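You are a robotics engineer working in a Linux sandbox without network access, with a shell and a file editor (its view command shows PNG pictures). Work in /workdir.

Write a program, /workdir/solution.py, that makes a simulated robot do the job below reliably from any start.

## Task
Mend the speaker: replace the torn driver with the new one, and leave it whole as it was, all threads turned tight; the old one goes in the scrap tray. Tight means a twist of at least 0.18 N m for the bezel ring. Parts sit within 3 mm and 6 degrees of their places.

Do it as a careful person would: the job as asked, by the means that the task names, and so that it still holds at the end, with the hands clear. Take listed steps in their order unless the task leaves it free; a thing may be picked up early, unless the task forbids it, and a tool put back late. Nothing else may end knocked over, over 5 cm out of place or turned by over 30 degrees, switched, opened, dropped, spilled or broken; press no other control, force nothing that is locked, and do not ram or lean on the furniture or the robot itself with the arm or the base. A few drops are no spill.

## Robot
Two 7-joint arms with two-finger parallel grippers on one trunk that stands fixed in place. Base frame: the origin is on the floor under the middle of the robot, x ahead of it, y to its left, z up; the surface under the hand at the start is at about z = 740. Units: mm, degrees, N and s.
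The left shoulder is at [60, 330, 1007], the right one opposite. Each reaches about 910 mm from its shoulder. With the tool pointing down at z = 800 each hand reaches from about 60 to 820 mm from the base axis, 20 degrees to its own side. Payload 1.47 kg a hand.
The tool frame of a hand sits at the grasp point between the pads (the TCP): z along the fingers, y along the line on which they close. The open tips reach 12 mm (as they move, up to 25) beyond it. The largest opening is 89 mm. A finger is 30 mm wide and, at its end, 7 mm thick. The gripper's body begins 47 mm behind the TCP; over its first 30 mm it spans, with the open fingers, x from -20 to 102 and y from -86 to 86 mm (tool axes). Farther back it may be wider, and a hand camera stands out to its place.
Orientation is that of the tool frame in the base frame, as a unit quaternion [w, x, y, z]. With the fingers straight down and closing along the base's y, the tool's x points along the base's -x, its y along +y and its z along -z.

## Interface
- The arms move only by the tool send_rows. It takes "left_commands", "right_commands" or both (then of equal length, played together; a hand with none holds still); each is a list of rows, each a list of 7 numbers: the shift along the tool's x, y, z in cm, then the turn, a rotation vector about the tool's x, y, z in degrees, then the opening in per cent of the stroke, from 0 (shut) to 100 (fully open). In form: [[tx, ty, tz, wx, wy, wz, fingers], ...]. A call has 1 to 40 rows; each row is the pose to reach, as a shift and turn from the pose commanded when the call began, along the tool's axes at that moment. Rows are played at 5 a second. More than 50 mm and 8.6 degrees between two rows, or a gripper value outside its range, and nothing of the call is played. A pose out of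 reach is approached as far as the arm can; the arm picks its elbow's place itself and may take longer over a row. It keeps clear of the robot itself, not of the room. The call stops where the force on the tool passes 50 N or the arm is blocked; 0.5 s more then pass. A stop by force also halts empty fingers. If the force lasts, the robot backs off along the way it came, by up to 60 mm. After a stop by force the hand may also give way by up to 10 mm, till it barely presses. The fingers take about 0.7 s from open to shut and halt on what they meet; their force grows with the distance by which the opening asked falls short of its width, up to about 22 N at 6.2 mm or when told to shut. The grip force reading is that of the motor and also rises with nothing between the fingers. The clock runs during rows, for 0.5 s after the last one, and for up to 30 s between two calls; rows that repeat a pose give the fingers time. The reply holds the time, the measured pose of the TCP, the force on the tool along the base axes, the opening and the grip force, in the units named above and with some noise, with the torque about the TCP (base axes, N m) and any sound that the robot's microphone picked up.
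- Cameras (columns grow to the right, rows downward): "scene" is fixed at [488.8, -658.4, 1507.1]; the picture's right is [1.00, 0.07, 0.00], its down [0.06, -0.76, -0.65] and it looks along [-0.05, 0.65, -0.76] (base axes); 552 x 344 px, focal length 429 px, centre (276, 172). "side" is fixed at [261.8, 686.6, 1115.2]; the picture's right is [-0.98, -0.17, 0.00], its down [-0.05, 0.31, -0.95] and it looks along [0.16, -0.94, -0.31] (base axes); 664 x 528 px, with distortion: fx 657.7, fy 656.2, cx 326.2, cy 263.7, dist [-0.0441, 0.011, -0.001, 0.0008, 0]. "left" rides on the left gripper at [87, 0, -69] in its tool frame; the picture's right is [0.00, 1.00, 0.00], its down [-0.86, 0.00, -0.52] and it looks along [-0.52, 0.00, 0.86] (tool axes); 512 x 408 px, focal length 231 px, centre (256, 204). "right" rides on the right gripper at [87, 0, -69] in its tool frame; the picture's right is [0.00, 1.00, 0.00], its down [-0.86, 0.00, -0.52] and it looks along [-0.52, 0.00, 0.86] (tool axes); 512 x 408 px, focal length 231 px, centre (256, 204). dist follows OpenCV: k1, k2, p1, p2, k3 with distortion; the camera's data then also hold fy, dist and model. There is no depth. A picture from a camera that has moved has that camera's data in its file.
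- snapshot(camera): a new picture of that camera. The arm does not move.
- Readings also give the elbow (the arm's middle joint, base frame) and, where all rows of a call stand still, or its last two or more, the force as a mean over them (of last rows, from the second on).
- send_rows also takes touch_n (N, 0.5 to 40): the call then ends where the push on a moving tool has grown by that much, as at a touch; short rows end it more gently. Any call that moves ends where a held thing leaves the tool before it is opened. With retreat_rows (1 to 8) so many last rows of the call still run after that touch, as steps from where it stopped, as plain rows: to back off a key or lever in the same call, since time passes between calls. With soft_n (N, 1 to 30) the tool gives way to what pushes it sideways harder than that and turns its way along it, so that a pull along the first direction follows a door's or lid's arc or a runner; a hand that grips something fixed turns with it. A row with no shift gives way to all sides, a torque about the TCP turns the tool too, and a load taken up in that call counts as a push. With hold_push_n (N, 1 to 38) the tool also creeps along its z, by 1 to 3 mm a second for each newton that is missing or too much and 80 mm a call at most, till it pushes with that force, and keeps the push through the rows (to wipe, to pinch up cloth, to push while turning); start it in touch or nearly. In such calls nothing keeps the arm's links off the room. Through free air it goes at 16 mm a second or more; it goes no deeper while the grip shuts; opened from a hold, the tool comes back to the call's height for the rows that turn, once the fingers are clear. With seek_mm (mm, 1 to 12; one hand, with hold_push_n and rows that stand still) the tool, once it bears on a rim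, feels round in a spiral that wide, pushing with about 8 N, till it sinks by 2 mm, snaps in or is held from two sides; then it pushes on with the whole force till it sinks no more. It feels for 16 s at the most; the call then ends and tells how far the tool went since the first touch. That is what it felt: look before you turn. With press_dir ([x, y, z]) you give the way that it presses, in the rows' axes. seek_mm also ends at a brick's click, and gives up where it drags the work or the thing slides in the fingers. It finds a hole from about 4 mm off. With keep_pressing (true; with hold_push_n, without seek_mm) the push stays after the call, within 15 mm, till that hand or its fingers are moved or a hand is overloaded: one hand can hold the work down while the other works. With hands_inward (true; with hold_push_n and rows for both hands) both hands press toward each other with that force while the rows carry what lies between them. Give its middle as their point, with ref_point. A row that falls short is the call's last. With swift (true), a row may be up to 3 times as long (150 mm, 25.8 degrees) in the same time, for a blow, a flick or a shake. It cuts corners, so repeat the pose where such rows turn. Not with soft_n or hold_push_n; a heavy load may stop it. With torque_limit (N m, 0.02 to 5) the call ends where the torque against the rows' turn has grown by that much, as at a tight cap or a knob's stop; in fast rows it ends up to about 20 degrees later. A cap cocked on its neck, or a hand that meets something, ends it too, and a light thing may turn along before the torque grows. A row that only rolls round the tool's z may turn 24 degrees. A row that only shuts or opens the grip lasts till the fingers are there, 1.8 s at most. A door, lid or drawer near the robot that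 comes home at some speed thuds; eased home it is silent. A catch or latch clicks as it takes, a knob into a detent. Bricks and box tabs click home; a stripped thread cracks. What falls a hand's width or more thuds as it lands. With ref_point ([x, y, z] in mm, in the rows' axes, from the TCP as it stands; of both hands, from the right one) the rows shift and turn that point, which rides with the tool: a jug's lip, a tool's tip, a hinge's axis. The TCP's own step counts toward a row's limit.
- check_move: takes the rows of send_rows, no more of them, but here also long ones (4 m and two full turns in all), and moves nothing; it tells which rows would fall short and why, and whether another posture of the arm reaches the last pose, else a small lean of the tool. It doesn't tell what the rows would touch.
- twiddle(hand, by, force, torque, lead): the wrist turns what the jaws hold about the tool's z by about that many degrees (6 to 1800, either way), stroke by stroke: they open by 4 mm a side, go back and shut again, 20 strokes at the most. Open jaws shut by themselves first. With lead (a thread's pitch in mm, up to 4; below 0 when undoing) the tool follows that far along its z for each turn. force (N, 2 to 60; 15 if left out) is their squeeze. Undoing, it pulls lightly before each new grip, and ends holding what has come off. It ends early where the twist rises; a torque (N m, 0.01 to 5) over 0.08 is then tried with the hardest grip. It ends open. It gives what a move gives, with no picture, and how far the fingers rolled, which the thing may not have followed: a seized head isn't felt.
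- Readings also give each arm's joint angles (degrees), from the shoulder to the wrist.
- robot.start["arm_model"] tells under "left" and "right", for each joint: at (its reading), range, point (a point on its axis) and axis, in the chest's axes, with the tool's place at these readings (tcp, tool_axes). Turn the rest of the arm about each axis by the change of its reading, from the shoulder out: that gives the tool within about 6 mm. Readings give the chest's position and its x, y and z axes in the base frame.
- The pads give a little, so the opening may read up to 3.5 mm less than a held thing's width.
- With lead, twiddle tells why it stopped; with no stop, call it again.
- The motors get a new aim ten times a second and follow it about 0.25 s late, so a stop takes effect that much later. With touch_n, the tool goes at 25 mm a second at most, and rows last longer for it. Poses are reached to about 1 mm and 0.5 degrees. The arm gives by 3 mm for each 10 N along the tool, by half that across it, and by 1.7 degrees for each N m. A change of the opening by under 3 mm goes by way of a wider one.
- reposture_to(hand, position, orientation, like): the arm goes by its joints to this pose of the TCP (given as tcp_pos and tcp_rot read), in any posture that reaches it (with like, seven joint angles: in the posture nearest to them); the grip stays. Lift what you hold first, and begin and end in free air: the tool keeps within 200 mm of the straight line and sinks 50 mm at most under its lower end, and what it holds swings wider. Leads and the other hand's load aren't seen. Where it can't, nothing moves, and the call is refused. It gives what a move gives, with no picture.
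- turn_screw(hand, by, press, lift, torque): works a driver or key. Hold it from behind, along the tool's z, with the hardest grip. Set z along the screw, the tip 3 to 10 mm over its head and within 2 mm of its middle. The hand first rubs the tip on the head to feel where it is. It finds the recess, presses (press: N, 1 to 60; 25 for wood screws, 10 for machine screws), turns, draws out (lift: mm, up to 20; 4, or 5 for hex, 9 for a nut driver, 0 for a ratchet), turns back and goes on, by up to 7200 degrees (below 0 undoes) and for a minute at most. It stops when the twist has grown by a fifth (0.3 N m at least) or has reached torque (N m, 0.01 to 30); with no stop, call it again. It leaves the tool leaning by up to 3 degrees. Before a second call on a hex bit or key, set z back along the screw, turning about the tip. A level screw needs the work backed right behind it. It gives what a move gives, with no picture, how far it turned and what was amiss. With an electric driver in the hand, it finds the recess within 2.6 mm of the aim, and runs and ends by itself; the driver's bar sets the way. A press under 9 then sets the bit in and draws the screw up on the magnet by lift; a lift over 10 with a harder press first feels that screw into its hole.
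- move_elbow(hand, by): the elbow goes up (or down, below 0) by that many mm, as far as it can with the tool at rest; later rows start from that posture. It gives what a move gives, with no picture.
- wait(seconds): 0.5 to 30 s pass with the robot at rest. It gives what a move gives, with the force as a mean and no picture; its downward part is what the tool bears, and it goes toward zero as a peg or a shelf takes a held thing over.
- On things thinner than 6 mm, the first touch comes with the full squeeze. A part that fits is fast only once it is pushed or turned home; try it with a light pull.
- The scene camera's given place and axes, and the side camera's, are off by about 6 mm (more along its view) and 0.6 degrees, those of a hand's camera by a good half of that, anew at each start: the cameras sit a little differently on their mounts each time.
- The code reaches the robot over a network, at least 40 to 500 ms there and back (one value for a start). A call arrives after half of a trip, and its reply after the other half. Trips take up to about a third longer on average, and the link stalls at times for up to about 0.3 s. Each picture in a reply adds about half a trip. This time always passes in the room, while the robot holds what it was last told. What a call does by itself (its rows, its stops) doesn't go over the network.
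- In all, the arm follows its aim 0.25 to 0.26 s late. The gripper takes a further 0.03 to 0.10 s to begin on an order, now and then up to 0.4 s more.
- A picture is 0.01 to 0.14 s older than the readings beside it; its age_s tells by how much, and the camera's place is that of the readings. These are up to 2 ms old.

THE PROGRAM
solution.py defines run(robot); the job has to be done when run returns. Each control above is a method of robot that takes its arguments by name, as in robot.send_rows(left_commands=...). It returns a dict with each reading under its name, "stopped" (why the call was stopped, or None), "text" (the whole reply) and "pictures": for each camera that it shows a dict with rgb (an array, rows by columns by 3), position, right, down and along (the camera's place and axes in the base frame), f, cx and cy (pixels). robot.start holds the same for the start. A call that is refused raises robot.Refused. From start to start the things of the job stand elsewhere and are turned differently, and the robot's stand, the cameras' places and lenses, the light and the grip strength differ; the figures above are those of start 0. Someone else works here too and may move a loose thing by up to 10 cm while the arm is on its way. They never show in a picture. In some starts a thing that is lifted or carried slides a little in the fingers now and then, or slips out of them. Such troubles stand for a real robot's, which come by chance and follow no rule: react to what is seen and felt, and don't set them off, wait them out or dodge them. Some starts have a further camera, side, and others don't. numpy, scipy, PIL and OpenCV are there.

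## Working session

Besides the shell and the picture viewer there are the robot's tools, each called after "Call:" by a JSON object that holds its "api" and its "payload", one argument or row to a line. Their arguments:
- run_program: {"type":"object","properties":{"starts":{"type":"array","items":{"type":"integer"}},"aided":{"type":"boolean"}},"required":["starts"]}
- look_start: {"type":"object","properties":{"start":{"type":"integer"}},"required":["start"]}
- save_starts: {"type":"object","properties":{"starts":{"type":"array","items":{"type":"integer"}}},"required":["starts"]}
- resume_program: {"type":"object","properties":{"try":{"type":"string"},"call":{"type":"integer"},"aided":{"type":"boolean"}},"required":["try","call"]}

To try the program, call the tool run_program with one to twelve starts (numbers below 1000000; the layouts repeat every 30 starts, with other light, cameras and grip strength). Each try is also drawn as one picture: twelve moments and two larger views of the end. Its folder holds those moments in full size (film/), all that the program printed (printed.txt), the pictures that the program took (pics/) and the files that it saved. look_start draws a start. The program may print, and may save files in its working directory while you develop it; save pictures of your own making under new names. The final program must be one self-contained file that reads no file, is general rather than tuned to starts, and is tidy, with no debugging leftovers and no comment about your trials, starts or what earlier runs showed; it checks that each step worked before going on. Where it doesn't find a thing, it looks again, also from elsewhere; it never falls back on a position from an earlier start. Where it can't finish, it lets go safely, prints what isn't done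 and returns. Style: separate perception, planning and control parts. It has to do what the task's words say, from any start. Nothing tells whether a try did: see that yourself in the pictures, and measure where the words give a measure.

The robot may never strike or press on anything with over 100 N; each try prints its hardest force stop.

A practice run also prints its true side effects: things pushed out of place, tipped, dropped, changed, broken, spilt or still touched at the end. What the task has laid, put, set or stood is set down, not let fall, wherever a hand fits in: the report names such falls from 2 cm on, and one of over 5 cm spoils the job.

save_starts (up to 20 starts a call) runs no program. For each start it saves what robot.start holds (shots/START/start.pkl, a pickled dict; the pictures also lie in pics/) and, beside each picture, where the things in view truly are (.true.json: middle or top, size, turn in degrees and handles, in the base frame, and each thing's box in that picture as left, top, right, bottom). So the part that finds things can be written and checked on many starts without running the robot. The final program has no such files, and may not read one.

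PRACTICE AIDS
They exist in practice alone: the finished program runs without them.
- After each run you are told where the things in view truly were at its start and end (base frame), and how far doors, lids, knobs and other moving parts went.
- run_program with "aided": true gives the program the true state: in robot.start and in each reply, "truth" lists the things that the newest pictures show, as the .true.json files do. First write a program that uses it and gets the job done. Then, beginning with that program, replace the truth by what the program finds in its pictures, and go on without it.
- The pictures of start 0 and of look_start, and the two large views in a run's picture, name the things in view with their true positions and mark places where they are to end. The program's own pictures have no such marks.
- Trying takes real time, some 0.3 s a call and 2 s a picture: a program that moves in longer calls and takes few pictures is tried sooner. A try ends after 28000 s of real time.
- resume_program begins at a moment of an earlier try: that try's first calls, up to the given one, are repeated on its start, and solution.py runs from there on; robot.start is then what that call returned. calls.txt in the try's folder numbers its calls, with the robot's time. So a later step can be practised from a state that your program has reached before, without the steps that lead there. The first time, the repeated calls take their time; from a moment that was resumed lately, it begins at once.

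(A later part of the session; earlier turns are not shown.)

```bash
cd /workdir && cat src/00_head.py src/10_models.py
```

```text
"""Mend the can speaker: swap its torn driver for the new one.

The program has four parts:
  models      the shapes of the parts, of the holder and of the gripper;
  perception  finds things in the pictures of the hand cameras;
  planning    chooses hands, grips, free places and paths;
  control     moves the arms, and runs the job with a check after each step.

Units are mm, degrees, N and N m; positions are in the robot's base frame.
"""
import functools
import itertools
from dataclasses import dataclass, field

import cv2
import numpy as np
from scipy import ndimage
from scipy.optimize import least_squares
from scipy.spatial.transform import Rotation

UP = np.array([0.0, 0.0, 1.0])


class Trouble(Exception):
    """The job cannot go on."""


class Setback(Exception):
    """A step went wrong in a way that another attempt may put right."""


def unit(vector):
    vector = np.asarray(vector, float)
    return vector / max(np.linalg.norm(vector), 1e-9)


def at(xy, z):
    return np.array([xy[0], xy[1], z], float)


def apart(a, b):
    """Horizontal distance between two points."""
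    return float(np.hypot(a[0] - b[0], a[1] - b[1]))


def heading_vector(heading):
    return np.array([np.cos(np.radians(heading)), np.sin(np.radians(heading)), 0.0])


def turn(rotvec):
    return Rotation.from_rotvec(rotvec, degrees=True).as_matrix()


def rotvec_of(matrix):
    return Rotation.from_matrix(matrix).as_rotvec(degrees=True)


def angle_between(a, b):
    return float(np.degrees(np.arccos(np.clip(unit(a) @ unit(b), -1.0, 1.0))))


def turn_onto(a, b):
    """The least turn that takes the first direction onto the second."""
    return turn(unit(np.cross(a, b)) * angle_between(a, b))


def tool_axes(yaw=0.0, pitch=0.0):
    """Tool orientation. At (0, 0) the fingers point down, close along y and the
    camera is on the robot's side; a positive pitch raises the camera's side."""
    return turn([0, 0, yaw]) @ np.diag([-1.0, 1.0, -1.0]) @ turn([0, pitch, 0])


def heading_of(vector):
    return float(np.degrees(np.arctan2(vector[1], vector[0])))


def yaw_of(axes):
    return float(np.degrees(np.arctan2(-axes[0, 1], axes[1, 1])))


@dataclass
class Frame:
    """A rigid pose: an origin and three axes as columns."""
    origin: np.ndarray
    axes: np.ndarray

    @classmethod
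    def along(cls, origin, axis):
        """A frame whose z is `axis`, for things that are round about it."""
        z = unit(axis)
        x = unit(np.cross([0.0, 1.0, 0.0] if abs(z[1]) < 0.9 else [1.0, 0.0, 0.0], z))
        return cls(np.asarray(origin, float), np.column_stack([x, np.cross(z, x), z]))

    @property
    def axis(self):
        return self.axes[:, 2]

    @property
    def tilt(self):
        return angle_between(self.axis, UP)

    def to_world(self, points):
        return np.asarray(points) @ self.axes.T + self.origin

    def to_local(self, points):
        return (np.asarray(points) - self.origin) @ self.axes

    def __matmul__(self, other):
        return Frame(self.to_world(other.origin), self.axes @ other.axes)

    def inverse(self):
        return Frame(-self.origin @ self.axes, self.axes.T)

    def shifted(self, shift):
        return Frame(self.origin + shift, self.axes)

    def raised(self, height):
        return self.shifted(height * UP)

    def change_to(self, other):
        """The six numbers that nudge this frame onto the other."""
        return np.concatenate([other.origin - self.origin, rotvec_of(other.axes @ self.axes.T)])

    def nudged(self, change):
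        """Shift and turn about its own origin by six numbers in the parent's axes."""
        return Frame(self.origin + change[:3], turn(change[3:]) @ self.axes)


# =============================================================================
# Models
# =============================================================================

@dataclass(eq=False)
class Part:
    """A thing that is round about its z axis. Its frame sits in the middle of its
    top face; all figures are (radius, height) pairs in that frame."""
    name: str
    section: list               # outline of the solid
    edges: list                 # circles that show as edges
    patches: list               # circles of a known shade: (radius, height, shade)
    rests: tuple = (0.0,)       # tilts at which it can lie on a table
    pinch: float = 0.0          # the height at which the pads hold it
    bite: float = 0.0           # how far the finger tips reach past that, gripping from above
    solid: np.ndarray = field(init=False)

    CELL = 0.25

    def __post_init__(self):
        outline = np.array(self.section, float)
        self.radius, self.height = outline[:, 0].max(), -outline[:, 1].min()
        cells = np.zeros((int(self.height / self.CELL) + 3, int(self.radius / self.CELL) + 3), np.uint8)
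        cv2.fillPoly(cells, [np.int32(outline * [1, -1] / self.CELL + [0, 1])], 1)
        self.solid = cv2.erode(cells, np.ones((5, 5), np.uint8)).astype(bool)

    def contains(self, points):
        column = (np.hypot(points[..., 0], points[..., 1]) / self.CELL).astype(int)
        row = (1 - points[..., 2] / self.CELL).astype(int)
        return self.solid[row.clip(0, self.solid.shape[0] - 1), column.clip(0, self.solid.shape[1] - 1)]

    def crossed(self, points, eye, start=1.5):
        """Whether the line from each point toward the eye runs through the solid."""
        way = eye - points
        steps = np.arange(start, 2.2 * self.radius, 1.5)[:, None]
        return self.contains(points[..., None, :] + steps * way[..., None, :]).any(-1)

    @functools.cache
    def patches_in_sight(self, polar):
        """Points of each shade, and points of the ground round it (under None), that
        show to an eye in its x-z plane, this many degrees off its axis."""
        eye, groups = 200 * np.array([np.sin(np.radians(polar)), 0.0, np.cos(np.radians(polar))]), {}
        for radius, height, shade in self.patches:
            points = circle(radius, height, 16)
            groups.setdefault(shade, []).append(points[~self.crossed(points, eye)])
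        halo = np.vstack([circle(self.radius + 4, 1, 16), circle(self.radius + 4, -0.3 * self.height, 16)])
        groups[None] = [halo[~self.crossed(halo, eye, start=-2.2 * self.radius)]]
        return {shade: np.vstack(points) for shade, points in groups.items()}

    def underside(self, tilt):
        """How far its lowest point lies below the middle of its top face."""
        sine, cosine = np.sin(np.radians(tilt)), np.cos(np.radians(tilt))
        return max(r * sine - h * cosine for r, h in self.section)

    def middle(self, pose):
        return pose.origin - pose.axis * self.height / 2

    def flipped(self, pose):
        """The pose of the part turned over in its place."""
        return Frame.along(pose.origin - pose.axis * self.height, -pose.axis)

    def outline(self, pose):
        """Points round the corners of its section."""
        return pose.to_world(np.vstack([circle(r, h, 20) for r, h in self.section if r > 10]))

    def resting(self, xy, floor, tilt=0.0, heading=0.0):
        """Its pose with its middle over xy, lying on a level surface."""
        axis = np.cos(np.radians(tilt)) * UP + np.sin(np.radians(tilt)) * heading_vector(heading)
        return Frame.along(at(xy + axis[:2] * self.height / 2, floor + self.underside(tilt)), axis)


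def circle(radius, height, count):
    angles = 2 * np.pi * (np.arange(count) + 0.5) / count
    return np.column_stack([radius * np.cos(angles), radius * np.sin(angles), np.full(count, height)])


def driver_model(name, cone):
    return Part(
        name,
        section=[(0, -9), (6, -9), (17, -3), (20, -0.5), (24, 0), (24, -7), (21, -8), (13, -18),
                 (15, -19), (15, -28), (0, -28)],
        edges=[(17.2, -2.9), (23.65, -0.85), (23.8, -6.7), (14.9, -27.2)],
        patches=[(20.5, 0.5, "black"), (24.3, -3.5, "black"), (15.3, -23, "black"), (2.5, -5, "black"),
                 (14, -4.5, cone), (11, -6, cone), (8, -28.3, "grey"), (22.3, -7.8, "grey")],
        rests=(0.0, 67.0, 180.0), pinch=-3.5, bite=3.2)


NEW_DRIVER = driver_model("new driver", "pale")
TORN_DRIVER = driver_model("torn driver", "dull")
GRILLE = Part(
    "grille",
    section=[(0, 0), (24, 0), (24, -8), (22, -8), (22, -3), (0, -3)],
    edges=[(23.5, -0.5), (23.8, -7.35), (21.9, -8.0)],
    patches=[(21, 0.3, "grey"), (14, 0.3, "grey"), (6, 0.3, "grey"), (24.3, -4, "grey"),
             (23, -8.3, "grey"), (14, -3.3, "grey"), (6, -3.3, "grey")],
    rests=(0.0, 180.0), pinch=-4.0, bite=2.8)
RING = Part(
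    "bezel ring",
    section=[(21, 0), (29.5, 0), (29.5, -30), (25, -30), (25, -3), (21, -3)],
    edges=[(29.2, 0.0), (21.5, -0.1), (29.1, -28.5), (25.1, -29.9)],
    patches=[(23.5, 0.3, "grey"), (27, 0.3, "grey"), (27.5, -30.3, "grey"), (29.8, -22, "plain")],
    rests=(0.0, 90.0, 180.0), pinch=-10.0, bite=13.0)
SPEAKER = Part(
    "speaker",
    section=[(0, -3), (21, -3), (21, 0), (29.5, 0), (29.5, -30), (32, -32), (32, -85), (0, -85)],
    edges=RING.edges[:2],
    patches=[(23.5, 0.3, "grey"), (27, 0.3, "grey"), (12, -2.7, "grey"), (32.3, -36, "teal"),
             (32.3, -48, "teal")])

# Heights over the table.
NOMINAL_TABLE = 740.0
SPEAKER_TOP = 95.0
SEATS = {NEW_DRIVER: 84.0, TORN_DRIVER: 84.0, GRILLE: 92.0, RING: SPEAKER_TOP}   # of the parts' tops
NECK_TOP = 76.0
RING_RISE = 6.0             # the ring's top lies this much higher at the start of its thread
THREAD_PITCH = 2.0

# Half length, half width and height of the holder's plate, its tabs and its jaws.
HOLDER_BLOCKS = [(63.0, 45.0, 10.0), (84.0, 12.0, 6.0), (53.0, 28.0, 40.0)]
TRAY_BLOCK = (65.0, 55.0, 25.0)
TRAY_FLOOR = 4.0
LEAFLET_HALF_WIDTH, LEAFLET_HEIGHT, LEAFLET_LEAN = 210.0, 265.0, 0.65   # lean: mm back per mm up


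def rectangle(half_length, half_width, height, spacing=6.0):
    """Points along a level rectangle."""
    x = np.linspace(-half_length, half_length, int(2 * half_length / spacing) + 2)
    y = np.linspace(-half_width, half_width, int(2 * half_width / spacing) + 2)
    return np.array([(a, b, height) for a in x for b in y[[0, -1]]] + [(a, b, height) for a in x[[0, -1]] for b in y])


# The gripper, in its tool frame. Boxes are pairs of a low and a high corner.
STROKE = 88.9
FINGER_HALF_WIDTH = 15.0
BODY_BOXES = np.array([((-22, -86, -77), (30, 86, -47)), ((0, -55, -100), (104, 55, -47)),
                       ((-45, -60, -300), (60, 60, -77))], float)


def tip_reach(width):
    """How far the finger tips reach beyond the TCP at an opening."""
    return float(np.interp(width, [0, 35, 48, 53, 62, 76, 89], [24.5, 24.6, 23.3, 22.5, 20.7, 17.0, 12.5]))


def finger_boxes(width):
    """Boxes round the pads and the links behind them."""
    tip, inner = tip_reach(width), width / 2
    one_side = [((-FINGER_HALF_WIDTH, inner, tip - 12), (FINGER_HALF_WIDTH, inner + 8, tip)),
                ((-FINGER_HALF_WIDTH, inner, tip - 38), (FINGER_HALF_WIDTH, inner + 14, tip - 12)),
                ((-18, inner - 2, -47), (18, inner + 34, tip - 38))]
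    other_side = [((a[0], -b[1], a[2]), (b[0], -a[1], b[2])) for a, b in one_side]
    return np.array(one_side + other_side, float)


def gripper_boxes(width):
    return np.vstack([finger_boxes(width), BODY_BOXES])
```

```bash
cd /workdir && cat src/20_perception.py
```

```text
# =============================================================================
# Perception
# =============================================================================

def ramp(values, low, high):
    return np.clip((values - low) / (high - low), 0.0, 1.0)


def log_colours(rgb):
    """Log brightness and warmth (red against blue) of each pixel."""
    logs = np.log(cv2.GaussianBlur(rgb.astype(np.float32), (0, 0), 0.9) + 4.0)
    return logs.mean(2), logs[..., 0] - logs[..., 2]


def table_warmth(rgb):
    """The warmth of the beige table, which fills much of a hand camera's picture."""
    light, warmth = log_colours(rgb)
    upper = slice(0, int(0.6 * rgb.shape[0]))
    bright = warmth[upper][light[upper] > np.median(light[upper]) - 0.3]
    counts, bins = np.histogram(bright, np.arange(-0.2, 0.8, 0.01))
    return float(bins[ndimage.gaussian_filter1d(counts.astype(float), 2.0).argmax()] + 0.005)


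class View:
    """A picture of a hand camera, with its shades told apart against the table's."""

    def __init__(self, picture, tool, width, mount, warmth_of_table):
        self.tool, self.fingers = tool, finger_boxes(width + 1.0)
        axes = np.column_stack([picture["right"], picture["down"], picture["along"]])
        self.given = Frame(np.array(picture["position"], float), Rotation.from_matrix(axes).as_matrix())
        self.remount(mount)
        self.focal = np.array([picture["f"], picture.get("fy", picture["f"])])
        self.centre = np.array([picture["cx"], picture["cy"]]) - 0.5
        rgb = np.asarray(picture["rgb"]).astype(np.float32)
        if np.any(picture.get("dist", 0.0)):
            lens = np.array([[self.focal[0], 0, self.centre[0]], [0, self.focal[1], self.centre[1]], [0, 0, 1]])
            rgb = cv2.undistort(rgb, lens, np.array(picture["dist"], float))
        self.size = np.array(rgb.shape[1::-1])
        self._sort_shades(rgb, warmth_of_table)

    def _sort_shades(self, rgb, warmth_of_table):
        light, warmth = log_colours(rgb)
        warmth = warmth - warmth_of_table
        beige = (np.abs(warmth) < 0.09) & (light > np.percentile(light, 90) - 1.0)
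        usual = np.median(light[beige]) if beige.sum() > 500 else np.percentile(light, 75)
        share = cv2.blur(beige.astype(np.float32), (81, 81))
        nearby = (cv2.blur(np.float32(light * beige), (81, 81)) + 0.03 * usual) / (share + 0.03)
        light = light - nearby
        teal, yellow = ramp(-warmth, 0.65, 1.0), ramp(warmth, 0.35, 0.6)
        dark = ramp(-light, 0.85, 1.3)
        neutral = ramp(-warmth, 0.07, 0.19) * (1 - teal)
        self.shades = {
            "teal": teal,
            "yellow": yellow * (1 - ramp(-light, 1.3, 1.8)),
            "black": ramp(-light, 0.65, 1.15) * (1 - teal),
            "grey": neutral * (1 - dark),
            "pale": neutral * ramp(light, -0.75, -0.35),
            "dull": ramp(-light, 0.3, 0.7) * ramp(warmth, -0.12, 0.05),
            "plain": (1 - neutral) * (1 - dark) * (1 - teal) * (1 - ramp(warmth, 0.2, 0.4)),
        }
        tint = rgb[..., 0] - np.exp(warmth_of_table) * rgb[..., 2]
        self.contrast = np.float32(np.dstack([rgb.mean(2), 2.0 * tint]) / np.exp(nearby)[..., None])

    def remount(self, mount):
        """Correct the camera's given place by a shift and a turn in its own axes."""
        self.camera = self.given @ Frame(np.array(mount[:3]), turn(mount[3:]))

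    def project(self, points):
        local = self.camera.to_local(points)
        return self.focal * local[..., :2] / np.maximum(local[..., 2:], 1.0) + self.centre

    def on_level(self, pixels, z):
        """Where the rays through these pixels meet a level plane."""
        flat = (np.asarray(pixels, float) - self.centre) / self.focal
        rays = np.concatenate([flat, np.ones_like(flat[..., :1])], -1) @ self.camera.axes.T
        return self.camera.origin + rays * (z - self.camera.origin[2]) / np.minimum(rays[..., 2:], -1e-3)

    def shows(self, points):
        """Whether points lie in the picture and not behind the hand's own gripper."""
        pixels = self.project(points)
        inside = ((pixels > 3) & (pixels < self.size - 4)).all(-1) & (pixels[..., 1] < 0.87 * self.size[1])
        eye = self.tool.to_local(self.camera.origin)
        way = np.moveaxis(self.tool.to_local(points) - eye, -1, 0).reshape(3, -1)
        way[np.abs(way) < 1e-6] = 1e-6
        first, second = ((self.fingers[:, corner] - eye)[..., None] / way for corner in (0, 1))
        enter, leave = np.minimum(first, second).max(1), np.maximum(first, second).min(1)
        return inside & ~((enter < leave) & (enter < 1.0) & (leave > 0.0)).any(0).reshape(inside.shape)

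    def pixel_numbers(self, points, shifts):
        """Indices into the flattened picture, for each point moved by each shift."""
        x, y, z = np.float32(self.camera.to_local(points).T[..., None]) + np.float32(shifts @ self.camera.axes).T[:, None]
        z = np.maximum(z, 1)
        column, row = (np.int32(v / z * float(f) + float(c + 0.5)).clip(0, n - 1)
                       for v, f, c, n in zip((x, y), self.focal, self.centre, self.size))
        return row * self.size[0] + column

    def shade(self, name, points):
        pixels = np.rint(self.project(points)).astype(int).clip(0, self.size - 1)
        return self.shades[name][pixels[..., 1], pixels[..., 0]]

    def shade_where_seen(self, name, points):
        return np.where(self.shows(points), self.shade(name, points), np.nan)

    def contrast_at(self, pixels):
        flat = np.float32(pixels).reshape(-1, pixels.shape[-2], 2)
        values = cv2.remap(self.contrast, flat[..., 0], flat[..., 1], cv2.INTER_CUBIC,
                           borderMode=cv2.BORDER_REPLICATE)
        return values.reshape(*pixels.shape[:-1], 2)


def shade_scores(part, views, pose, ground=None, shifts=np.zeros((1, 3))):
    """How well the part's shades, and the ground's shade round it, match the pictures,
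    from 0 to 1, for the pose moved by each of the shifts."""
    scores, weight = np.zeros(len(shifts)), 0.0
    for view in views:
        x, y, z = pose.to_local(view.camera.origin)
        spin = np.arctan2(y, x)
        facing = Frame(pose.origin, pose.axes @ [[np.cos(spin), -np.sin(spin), 0], [np.sin(spin), np.cos(spin), 0], [0, 0, 1]])
        groups = part.patches_in_sight(3 * round(np.degrees(np.arctan2(np.hypot(x, y), z)) / 3))
        points = facing.to_world(np.vstack(list(groups.values())))
        names = np.repeat(np.arange(len(groups)), [len(group) for group in groups.values()])
        names[~view.shows(points)] = -1
        pixels = view.pixel_numbers(points, shifts)
        for number, shade in enumerate(groups):
            chosen = names == number
            if chosen.sum() >= 4 and (ground or shade not in (None, "plain")):
                importance = min(1.0, chosen.sum() / 12) * (1.0 if shade else 0.6)
                scores += importance * view.shades[shade or ground].ravel()[pixels[chosen]].mean(0)
                weight += importance
    return scores / max(weight, 1.2)


@dataclass
class Marks:
    """Edges seen along short arcs of a part's circles in one view."""
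    view: View
    points: np.ndarray      # the arcs' middles in the part's frame
    normals: np.ndarray     # across the edge, in the picture
    pixels: np.ndarray      # where the edge was seen
    weights: np.ndarray
    expected: int           # arcs that should be in sight

    def misses(self, pose):
        return ((self.view.project(pose.to_world(self.points)) - self.pixels) * self.normals).sum(1)


def mark_edges(part, view, pose, reach):
    """Look for the part's edges within `reach` pixels of where the pose puts them."""
    arcs, per_arc, step = 24, 5, 0.5
    points = np.stack([circle(r, h, arcs * per_arc) for r, h in part.edges])
    pixels = view.project(pose.to_world(points))
    tangents = np.roll(pixels, -1, 1) - np.roll(pixels, 1, 1)
    normals = tangents[..., ::-1] * [1, -1] / (np.linalg.norm(tangents, axis=-1, keepdims=True) + 1e-9)
    points, pixels, normals = (a.reshape(-1, per_arc, a.shape[-1]) for a in (points, pixels, normals))
    seen = ~part.crossed(points[:, ::2], pose.to_local(view.camera.origin)).any(1)
    seen &= view.shows(pose.to_world(points[:, ::2])).all(1)
    points, pixels, normals = points[seen], pixels[seen], normals[seen]
    if not seen.any():
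        return Marks(view, np.zeros((0, 3)), np.zeros((0, 2)), np.zeros((0, 2)), np.zeros(0), 0)
    offsets = np.arange(-reach - 2.0, reach + 2.01, step)
    profiles = view.contrast_at(pixels[:, :, None] + offsets[:, None] * normals[:, :, None]).mean(1)
    slopes = np.linalg.norm(ndimage.gaussian_filter1d(profiles, 1.2, axis=1, order=1, mode="nearest"), axis=2) / step
    peaks = (slopes >= np.roll(slopes, 1, 1)) & (slopes >= np.roll(slopes, -1, 1)) & (np.abs(offsets) <= reach)
    best = (peaks * np.sqrt(slopes) * np.exp(-0.5 * (offsets / reach) ** 2)).argmax(1).clip(1, len(offsets) - 2)
    rows = np.arange(len(best))
    before, peak, after = slopes[rows, best - 1], slopes[rows, best], slopes[rows, best + 1]
    offset = offsets[best] + step * np.clip(0.5 * (after - before) / (2 * peak - before - after + 1e-9), -1, 1)
    weights = ramp(peak, 0.02, 0.09) * peaks[rows, best]
    middle = per_arc // 2
    return Marks(view, points[:, middle], normals[:, middle],
                 pixels[:, middle] + offset[:, None] * normals[:, middle], weights, len(best))


PIXEL_NOISE = 0.3


def robust(misses):
    """Residuals whose squares grow only slowly for outliers."""
    return np.sign(misses) * np.sqrt(4.0 * np.log1p((misses / PIXEL_NOISE) ** 2 / 4.0))


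def edge_support(marks, pose):
    """The share of the arcs in sight that have an edge right where they should."""
    hits = sum((m.weights * (np.abs(m.misses(pose)) < 0.9)).sum() for m in marks)
    return float(hits / max(sum(m.expected for m in marks), 16 * len(marks)))


@dataclass
class Sighting:
    pose: Frame
    edges: float
    shades: float

    @property
    def score(self):
        return self.edges + self.shades

    @property
    def sure(self):
        return self.edges > 0.45 and self.shades > 0.55 and self.score > 1.2


def fit_pose(part, views, guess, leeway, axes=np.eye(3), ground=None):
    """Fit the part's circles to the edges in the views. `leeway` says how far the
    guess may be off along and about `axes`: three shifts, then three turns."""
    def moved(change):
        scaled = change * leeway
        return guess.nudged(np.concatenate([axes @ scaled[:3], axes @ scaled[3:]]))

    def residuals(change):
        pose = moved(change)
        return np.concatenate([change] + [m.weights * robust(m.misses(pose)) for m in marks])

    change = np.zeros(6)
    for reach in (4.0, 2.5, 1.5):
        marks = [mark_edges(part, view, moved(change), reach) for view in views]
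        change = least_squares(residuals, change, method="lm", xtol=1e-3, ftol=1e-3).x
    pose = moved(change)
    return Sighting(pose, edge_support(marks, pose), float(shade_scores(part, views, pose, ground)[0]))


def grid(middle, span, step):
    """Level points within `span` of a middle."""
    line = np.arange(-span, span + 0.1, step)
    x, y = (a.ravel() for a in np.meshgrid(line, line))
    return np.column_stack([x, y, 0 * x])[np.hypot(x, y) <= span + 0.1] + middle


def best_shift(part, views, pose, span, step, ground=None):
    """The pose, moved on the level to where the part's shades match best."""
    shifts = grid(np.zeros(3), span, step)
    return pose.shifted(shifts[shade_scores(part, views, pose, ground, shifts).argmax()])


UPRIGHT = np.array([8.0, 8.0, 0.4, 0.3, 0.3, 0.01])
UPRIGHT_AT_ANY_HEIGHT = np.array([10.0, 10.0, 12.0, 0.3, 0.3, 0.01])


def find_speaker(views, table):
    """The top of the whole speaker: a steel ring over a teal can. The leaflet has
    teal pictures too, but they don't match the shape from every side."""
    sightings = []
    for view in views:
        count, _, sizes, middles = cv2.connectedComponentsWithStats(np.uint8(view.shades["teal"] > 0.5))
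        for blob in sorted(range(1, count), key=lambda k: -sizes[k, cv2.CC_STAT_AREA])[:5]:
            guess = Frame.along(at(view.on_level(middles[blob], table + 50), table + SPEAKER_TOP), UP)
            guess = best_shift(SPEAKER, views, guess, 60, 3)
            sightings.append(fit_pose(SPEAKER, views, guess, UPRIGHT_AT_ANY_HEIGHT))
    best = max(sightings, key=lambda s: s.edges + 3 * s.shades, default=None)
    return best if best and best.shades > 0.62 else None


MOUNT_LEEWAY = np.array([5.0, 5.0, 10.0, 0.4, 0.4, 0.4])


def calibrate(views, top):
    """From views of the speaker's ring all round, solve for the camera's seat on the
    hand and for the ring's top together. Returns (mount, top, edge support)."""
    def state(change):
        for view in views:
            view.remount(change[:6] * MOUNT_LEEWAY)
        return Frame.along(top + 10.0 * change[6:], UP)

    def residuals(change, shape):
        pose = state(change)
        return np.concatenate([change] + [m.weights * shape(m.misses(pose)) for m in marks])

    change, marks = np.zeros(9), []
    for view in views:
        nominal, sight = state(change), unit(top - view.camera.origin)
        guesses = [best_shift(SPEAKER, [view], nominal.shifted(depth * sight), 20, 1.5) for depth in range(-24, 25, 4)]
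        alone = max((fit_pose(SPEAKER, [view], guess, UPRIGHT_AT_ANY_HEIGHT) for guess in guesses),
                    key=lambda sighting: sighting.score)
        if alone.sure:
            marks.append(mark_edges(SPEAKER, view, alone.pose, 1.5))
    change = least_squares(residuals, change, args=(lambda misses: misses,), loss="soft_l1").x
    for reach in (2.5, 1.5):
        pose = state(change)
        marks = [mark_edges(SPEAKER, view, pose, reach) for view in views]
        change = least_squares(residuals, change, args=(robust,), method="lm").x
    pose = state(change)
    return change[:6] * MOUNT_LEEWAY, pose.origin, min(edge_support([m], pose) for m in marks)


def mean_shade(views, name, points, unseen):
    """A shade at points, averaged over the views that show them."""
    values = np.array([view.shade_where_seen(name, points) for view in views])
    counts = np.isfinite(values).sum(0)
    return np.where(counts > 0, np.nansum(values, 0) / np.maximum(counts, 1), unseen)


def find_holder(views, foot):
    """The holder's frame at the speaker's foot, with x along its length."""
    points = np.vstack([rectangle(length - 4, width - 4, height) for length, width, height in HOLDER_BLOCKS[:2]])
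    frames = [Frame(foot, turn([0, 0, yaw])) for yaw in range(0, 180, 3)]
    return min(frames, key=lambda frame: mean_shade(views, "plain", frame.to_world(points), 0.5).mean())


def find_tray(views, table):
    """The tray's frame on the table. Its footprint is what looks yellow both at
    the level of its foot and at the level of its rim."""
    cell, found = 2.5, []
    line = np.arange(-400, 400, cell)
    for view in views:
        middle = view.on_level(view.centre, table)
        points = middle + np.stack(np.broadcast_arrays(line[None], line[:, None], 0.0), -1)
        yellow = (view.shade("yellow", points + 2 * UP) > 0.5) & (view.shade("yellow", points + TRAY_BLOCK[2] * UP) > 0.5)
        yellow = cv2.morphologyEx(np.uint8(yellow), cv2.MORPH_CLOSE, np.ones((5, 5), np.uint8))
        for contour in cv2.findContours(yellow, cv2.RETR_EXTERNAL, cv2.CHAIN_APPROX_SIMPLE)[0]:
            xy, sides, yaw = cv2.minAreaRect(np.float32(line[contour[:, 0]]))
            misfit = abs(max(sides) - 2 * TRAY_BLOCK[0]) + abs(min(sides) - 2 * TRAY_BLOCK[1])
            yaw += 90 if sides[0] < sides[1] else 0
            found.append((misfit, Frame(middle + at(xy, 0), turn([0, 0, yaw]))))
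    misfit, tray = min(found, key=lambda pair: pair[0], default=(np.inf, None))
    return tray if misfit < 35 else None


def tray_is_at(view, tray, held):
    """Whether the tray shows where it was last seen, past a part held at the point `held`."""
    rim = tray.to_world(rectangle(TRAY_BLOCK[0] - 10, TRAY_BLOCK[1] - 10, TRAY_BLOCK[2]))
    rim = rim[[np.linalg.norm(np.cross(unit(point - view.camera.origin), held - view.camera.origin)) > 30 for point in rim]]
    plain = view.shade_where_seen("plain", rim)
    return np.isfinite(plain).sum() > 10 and np.nanmean(plain) < 0.12


def find_leaflet(views, foot):
    """The foot line of the leaflet that leans behind the speaker, where bare table
    meets white paper. The frame's x points away under it, its y runs along it."""
    away, along = np.arange(50.0, 340.0, 3.0), np.arange(-450.0, 451.0, 10.0)
    points = np.stack(np.broadcast_arrays(away[:, None], along[None], 0.0), -1)
    best, leaflet = 6.0, None
    for yaw in range(-30, 31, 2):
        frame = Frame(foot, turn([0, 0, yaw]))
        plain, pale = (mean_shade(views, name, frame.to_world(points), np.nan) for name in ("plain", "pale"))
        edge = np.nan_to_num(plain[:-4] * pale[4:] - 0.25)
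        support = ndimage.uniform_filter1d(edge, 43, axis=1, mode="constant") * 43
        row, column = np.unravel_index(support.argmax(), support.shape)
        if support.max() > best:
            best, leaflet = support.max(), Frame(frame.to_world(points[row + 2, column]), frame.axes)
    return leaflet


def is_bare(views, spot, radius):
    """Whether one of the views shows nothing but table round a spot."""
    points = grid(spot, radius, 7.0)
    return any(np.nan_to_num(view.shade_where_seen("plain", points)).mean() > 0.94 for view in views)


AT_REST = np.array([8.0, 8.0, 0.3, 0.3, 0.3, 3.0])
ANY_WAY = np.array([8.0, 8.0, 6.0, 12.0, 12.0, 12.0])
OFFERED = np.array([5.0, 5.0, 3.0, 1.0, 1.0, 1.0])
IN_HAND = np.array([5.0, 0.5, 5.0, 0.7, 10.0, 0.7])


def confirm(part, views, pose, ground=None, span=15):
    """The part close to a pose, at that pose's height and tilt, or None."""
    guesses = (pose, best_shift(part, views, pose, span, 1.5, ground))
    best = max((fit_pose(part, views, guess, AT_REST, ground=ground) for guess in guesses), key=lambda s: s.score)
    return best if best.sure else None


def find_in_hand(part, view, expected):
    """A held part, which can slide and swivel between the pads, or None."""
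    axes = view.tool.axes
    best = fit_pose(part, [view], expected, IN_HAND, axes)
    if best.edges < 0.55 or best.score < 1.45:
        for x, z, swivel in itertools.product((-8, -4, 0, 4, 8), (-3, 1, 5, 9), (-14, 0, 14)):
            guess = expected.nudged(np.concatenate([axes @ [x, 0, z], axes @ [0, swivel, 0]]))
            best = max(best, fit_pose(part, [view], guess, IN_HAND, axes), key=lambda s: s.score)
    return best if best.sure else None


def mesh_evidence(view, face):
    """Above 0 where a face of the grille is its top, with holes right up to the far rim;
    below 0 where its dark, smooth inner wall shows there; 0 if the view can't tell."""
    x, y, z = face.to_local(view.camera.origin)
    if not 25 < np.degrees(np.arctan2(np.hypot(x, y), z)) < 65:
        return 0.0

    def brightness_times_grain(radii, direction):
        angles = direction + np.radians(np.linspace(-45, 45, 60))
        arcs = np.multiply.outer(radii, np.column_stack([np.cos(angles), np.sin(angles), 0 * angles]))
        values = view.contrast_at(view.project(face.to_world(arcs)))[..., 0]
        return values.mean() * (values - ndimage.gaussian_filter1d(values, 4, axis=1, mode="nearest")).std() + 1e-6

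    far = brightness_times_grain([18.5, 19.2, 19.9], np.arctan2(-y, -x))
    near = brightness_times_grain([12.0, 13.0, 14.0, 15.0], np.arctan2(y, x))
    return float(np.log(far / near) + 1.25)


def which_way_up(part, views, pose):
    """The pose or, if the views show the grille's other side, its opposite. The
    grille's outline is the same either way up."""
    if part is not GRILLE:
        return pose
    other = part.flipped(pose)
    return pose if sum(mesh_evidence(view, pose) - mesh_evidence(view, other) for view in views) >= 0 else other


def ways_to_lie(part, xy, floor, tilts, spacing):
    """The part's poses over xy at each tilt, with headings `spacing` degrees apart."""
    return [part.resting(xy, floor, tilt, heading) for tilt in tilts
            for heading in (range(0, 360, spacing) if 0 < tilt < 180 else [0])]


def spot_part(part, view, places, tilts):
    """Where the part may lie in a view from high up, the likeliest first.
    `places` holds (point on the ground, the ground's shade) for each place to try."""
    patch, shifts, scored = grid(np.zeros(3), 14, 4.0), grid(np.zeros(3), 18, 3.0), []
    for point, ground in places:
        probes = point + patch + part.height / 2 * UP
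        if np.nan_to_num(1 - view.shade_where_seen(ground, probes)).mean() > 0.25:
            for pose in ways_to_lie(part, point[:2], point[2], tilts, 30):
                scores = shade_scores(part, [view], pose, ground, shifts)
                scored.append((scores.max(), pose.shifted(shifts[scores.argmax()]), ground))
    scored.sort(key=lambda entry: -entry[0])
    sightings = [fit_pose(part, [view], pose, AT_REST, ground=ground) for _, pose, ground in scored[:30]]
    distinct = []
    for sighting in sorted(sightings, key=lambda s: -s.score):
        if all(apart(sighting.pose.origin, other.pose.origin) > 35 for other in distinct):
            distinct.append(sighting)
    return [sighting for sighting in distinct if sighting.score > 0.9]


def make_out(part, views, guesses, ground):
    """The pose that fits several close views best, starting from many guesses, or None."""
    shifts, scored = grid(np.zeros(3), 21, 3.0), []
    for guess in guesses:
        scores = shade_scores(part, views, guess, ground, shifts)
        scored.append((scores.max(), guess.shifted(shifts[scores.argmax()])))
    scored.sort(key=lambda entry: -entry[0])
    sightings = []
    for _, guess in scored[:10]:
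        for _ in range(2):
            sighting = fit_pose(part, views, guess, ANY_WAY, ground=ground)
            guess = sighting.pose
        sightings.append(sighting)
    best = max(sightings, key=lambda s: s.score)
    return best if best.sure else None
```

```bash
cd /workdir && cat src/30_planning.py
```

```text
# =============================================================================
# Planning
# =============================================================================

@dataclass
class Scene:
    """What is known of the table and the things on it."""
    table: float = NOMINAL_TABLE
    holder: Frame = None        # on the table, under the speaker's middle
    tray: Frame = None
    leaflet: Frame = None
    parts: dict = field(default_factory=dict)       # where each part was last seen or left
    survey: list = field(default_factory=list)      # views of the table from high up

    def seat(self, part):
        return Frame.along(self.holder.origin + SEATS[part] * UP, UP)

    def on_speaker(self, point):
        return apart(point, self.holder.origin) < 40 and point[2] > self.table + 60

    def in_tray(self, point, margin=0.0):
        return self.tray is not None and (np.abs(self.tray.to_local(point)[:2]) < np.add(TRAY_BLOCK[:2], margin)).all()

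    def on_holder(self, point, margin=0.0):
        return (np.abs(self.holder.to_local(point)[:2]) < np.add(HOLDER_BLOCKS[0][:2], margin)).all()

    def under_leaflet(self, point):
        if self.leaflet is None:
            return False
        away, along, _ = self.leaflet.to_local(point)
        return away > 0 and abs(along) < LEAFLET_HALF_WIDTH

    def ground(self, point):
        """The point of the table, the tray or the holder's plate under a point, and its shade."""
        if self.in_tray(point):
            return at(point, self.table + TRAY_FLOOR), "yellow"
        if self.on_holder(point):
            return at(point, self.table + HOLDER_BLOCKS[0][2]), None
        return at(point, self.table), "plain"

    def obstacles(self, without=None):
        """Points on everything that a hand could run into, but for one part."""
        fixed = [rectangle(*block) for block in HOLDER_BLOCKS] + [circle(32, z, 30) for z in (48, 56, 63)]
        clouds = [self.holder.to_world(np.vstack(fixed + [circle(24, NECK_TOP, 24)]))]
        clouds += [part.outline(pose) for part, pose in self.parts.items() if part is not without]
        if self.tray is not None:
            clouds.append(self.tray.to_world(rectangle(*TRAY_BLOCK)))
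        if self.leaflet is not None:
            along = np.arange(-LEAFLET_HALF_WIDTH - 15, LEAFLET_HALF_WIDTH + 16, 15)
            face = [(LEAFLET_LEAN * z, y, z) for z in np.arange(5, LEAFLET_HEIGHT + 10, 15) for y in along]
            clouds.append(self.leaflet.to_world(face))
        return np.vstack(clouds)


def clearance(tool, boxes, obstacles):
    """The gap between boxes that ride with the tool and the nearest obstacle; below 0 inside."""
    local = tool.to_local(obstacles)[:, None]
    return float(np.maximum(boxes[:, 0] - local, local - boxes[:, 1]).max(-1).min())


def lowest_corner(tool, boxes):
    return tool.origin[2] + float((boxes * tool.axes[2]).min(1).sum(1).min())


def raised_clear(tool, boxes, obstacles, floor, margin=12.0):
    """The tool's pose, raised till its boxes are over `floor` and clear of all obstacles."""
    tool = tool.raised(max(0.0, floor - lowest_corner(tool, boxes)))
    for _ in range(100):
        gap = clearance(tool, boxes, obstacles)
        if gap >= margin:
            break
        tool = tool.raised(max(3.0, margin - gap))
    return tool


def route(start, goal, yaws, boxes, obstacles, floor):
    """Poses from over the start to over the goal, turning from the first of the yaws
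    to the second, no higher than the floor and the obstacles on the way call for."""
    leans = [rotvec_of(tool_axes(yaw).T @ pose.axes) for yaw, pose in zip(yaws, (start, goal))]
    distance = apart(start.origin, goal.origin)
    count = int(max(distance / 30, (abs(yaws[1] - yaws[0]) + np.linalg.norm(leans[1] - leans[0])) / 15)) + 2
    shares, poses = np.linspace(0, 1, count), []
    for share in shares:
        origin = at(start.origin + share * (goal.origin - start.origin), min(start.origin[2], goal.origin[2]))
        axes = tool_axes(yaws[0] + share * (yaws[1] - yaws[0])) @ turn(leans[0] + share * (leans[1] - leans[0]))
        poses.append(raised_clear(Frame(origin, axes), boxes, obstacles, floor))
    heights = np.array([pose.origin[2] for pose in poses])
    heights = ndimage.maximum_filter1d(heights, 3, mode="nearest")
    heights[[0, -1]] = np.maximum(heights[[0, -1]], [start.origin[2], goal.origin[2]])
    heights = (heights - distance * np.abs(shares[:, None] - shares)).max(1)
    return [Frame(at(pose.origin, z), pose.axes) for pose, z in zip(poses, heights)]


PITCH_RANGE = (-25.0, 66.0)     # how far the hand can lean close to the table
EASY_YAW = 20.0                 # toward the hand's own side, where its wrist has room both ways


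def yaw_choices(outward):
    """Yaws that the wrist can take, each with a cost for leaving the easy one."""
    return [(outward * yaw, abs(yaw - EASY_YAW) / 40) for yaw in range(-10, 261, 15)]


def open_width(part):
    return 2 * part.radius + 15


def grip_pose(part, pose, axes, floor):
    """The tool's pose for holding a part, with the finger tips kept off the floor,
    and how much of their usual reach past the pinch that costs."""
    pinch = pose.to_world([0, 0, part.pinch])
    bite = part.bite if angle_between(-axes[:, 2], pose.axis) < 10 else 9.0
    corner = FINGER_HALF_WIDTH * abs(axes[2, 0]) + (open_width(part) / 2 + 7) * abs(axes[2, 1])
    possible = min(bite, (pinch[2] - floor - 1.2 - corner) / max(-axes[2, 2], 0.1))
    return Frame(pinch + axes[:, 2] * (possible - tip_reach(2 * part.radius)), axes), min(bite, part.bite) - possible


def grip_orientations(pose, outward):
    """Tool axes for gripping a part, each with a cost. A part that lies on its side is
    best gripped with the hand leaning so that leaning the other way stands it up."""
    if not 40 < pose.tilt < 140:
        lean = turn_onto(UP, pose.axis * np.sign(pose.axis[2]))
        return [(lean @ tool_axes(yaw), cost) for yaw, cost in yaw_choices(outward)]
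    options = []
    for way, yaw in ((-1, heading_of(pose.axis)), (1, heading_of(pose.axis) + 180)):
        for pitch in np.linspace(*PITCH_RANGE, 14):
            then = pitch + way * pose.tilt
            rights_it = PITCH_RANGE[0] - 3 <= then <= PITCH_RANGE[1] + 3
            options.append((tool_axes(yaw, pitch), abs(pitch) / 30 + (0 if rights_it else 6)))
    return options


def rank_by_room(options, width, obstacles):
    """Tool poses, given with their costs, ordered by cost and by the room round the hand."""
    boxes = gripper_boxes(width)
    return [tool for tool, _ in sorted(options, key=lambda o: o[1] - 1.5 * min(clearance(o[0], boxes, obstacles), 8.0))]


def plan_grips(scene, part, pose, outward):
    """Tool poses for gripping a part, the best first."""
    floor, options = scene.ground(part.middle(pose))[0][2], []
    for axes, cost in grip_orientations(pose, outward):
        tool, lost_bite = grip_pose(part, pose, axes, floor)
        options.append((tool, cost + 3 * max(lost_bite, 0.0)))
    if scene.on_speaker(pose.origin) and pose.tilt < 5:
        return [tool for tool, _ in sorted(options, key=lambda option: option[1])]
    return rank_by_room(options, open_width(part), scene.obstacles(without=part))


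def swivel_of(grasp):
    """The pitch of the hand at which a part held this way is upright."""
    return float(np.degrees(np.arctan2(grasp.axis[0], -grasp.axis[2])))


def tool_for(grasp, origin, axes):
    """The tool's pose that puts the top of the held part at `origin`."""
    return Frame(origin - axes @ grasp.origin, axes)


def free_spots(scene, part, near, room):
    """Bare places on the table with room round them, the handiest first."""
    others = scene.obstacles(without=part)
    others = others[others[:, 2] < scene.table + 100]
    ranked = []
    for spot in grid(scene.holder.origin, 320, 20.0):
        forward = spot[0] - scene.holder.origin[0]
        if -125 <= forward <= 20 and apart(spot, scene.holder.origin) > 125 and not scene.in_tray(spot):
            gap = np.hypot(*(others - spot)[:, :2].T).min()
            if gap > 50:
                ranked.append((apart(spot, near) + 4 * max(room - gap, 0) + max(-forward - 70, 0), spot))
    return (spot for _, spot in sorted(ranked, key=lambda entry: entry[0]) if is_bare(scene.survey, spot, 42))


def plan_set_down(scene, part, grasp, spot, outward):
    """Tool poses that rest the held part on a spot: upright where the hand can lean
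    that far, else as it lies in the hand. The best come first."""
    pitch = swivel_of(grasp)
    if not PITCH_RANGE[0] - 6 <= pitch <= PITCH_RANGE[1] + 6:
        tilt = min(part.rests[1:], key=lambda rest: abs(rest - abs(pitch)))
        pitch = np.clip(pitch - np.sign(pitch) * tilt, *PITCH_RANGE)
    options = []
    for yaw, cost in yaw_choices(outward):
        axes = tool_axes(yaw, pitch)
        axis = axes @ grasp.axis
        pose = part.resting(spot[:2], spot[2], angle_between(axis, UP), heading_of(axis))
        options.append((tool_for(grasp, pose.origin, axes), cost))
    return rank_by_room(options, open_width(part), scene.obstacles(without=part))


def plan_hand_over(scene, grasp, outward):
    """The pose in which a hand offers a part sideways over the table, and the tool axes
    with which the other hand can take it, its fingers crossed with the first one's."""
    place = np.array([scene.holder.origin[0] - 40, 0.0, scene.table + 220])
    facing = tool_axes(-90 * outward, 90)
    return tool_for(grasp, place, tool_axes(90 * outward, 90)), [facing @ turn([0, 0, roll * outward]) for roll in (-90, 90)]


def lookouts(scene, near):
    """Places to look for a part from: over where it was, then all over the table."""
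    middle = scene.holder.origin
    sweep = [middle + [x, y, 0] for x in (-110, 50) for y in (-420, -200, 0, 200, 420)]
    return [near] + sorted(sweep, key=lambda point: apart(point, near))


def places_to_try(scene, part, middle, span):
    """Points of the ground round `middle` on which a part could lie, with their shades."""
    taken = [other.middle(pose) for other, pose in scene.parts.items() if other is not part]
    points = [point for point in grid(middle, span, 24.0)
              if not scene.under_leaflet(point) and apart(point, scene.holder.origin) > 45
              and all(apart(point, other) > 20 for other in taken)]
    return [(scene.ground(point)[0], "yellow" if scene.in_tray(point) else "plain") for point in points]


def poses_to_try(scene, part, point):
    """Ways in which a part may lie at a point, and the shade of the ground there."""
    leaning = (22.0, 45.0, 158.0)
    if scene.on_speaker(point):
        below = [SEATS[other] for other, pose in scene.parts.items()
                 if other is not part and scene.on_speaker(pose.origin)]
        floors = np.arange(SEATS[part] - part.height, max(below + [NECK_TOP]) + 1, 6.0)
        return [pose for floor in floors for pose in
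                ways_to_lie(part, point[:2], scene.table + floor, (0.0, 22.0, 180.0), 45)], None
    spot, ground = scene.ground(point)
    crowded = scene.on_holder(point, 45) or scene.in_tray(point, 30)
    tilts = part.rests + (leaning if crowded else ())
    return ways_to_lie(part, spot[:2], spot[2], tilts, 20 if not crowded else 30), ground


def settled(scene, part, pose, within=4.0):
    """A pose that is nearly one of the part's resting poses, made exactly so."""
    middle = part.middle(pose)
    tilt = min(part.rests, key=lambda rest: abs(rest - pose.tilt))
    if scene.on_speaker(pose.origin):
        exact = Frame.along(at(pose.origin, scene.seat(part).origin[2]), UP)
        return exact if pose.tilt < 2 and abs(exact.origin[2] - pose.origin[2]) < 1.2 else pose
    exact = part.resting(middle[:2], scene.ground(middle)[0][2], tilt, heading_of(pose.axis))
    return exact if abs(tilt - pose.tilt) < within and abs(exact.origin[2] - pose.origin[2]) < within else pose


def at_height(pose, z):
    return Frame(at(pose.origin, z), pose.axes)
```

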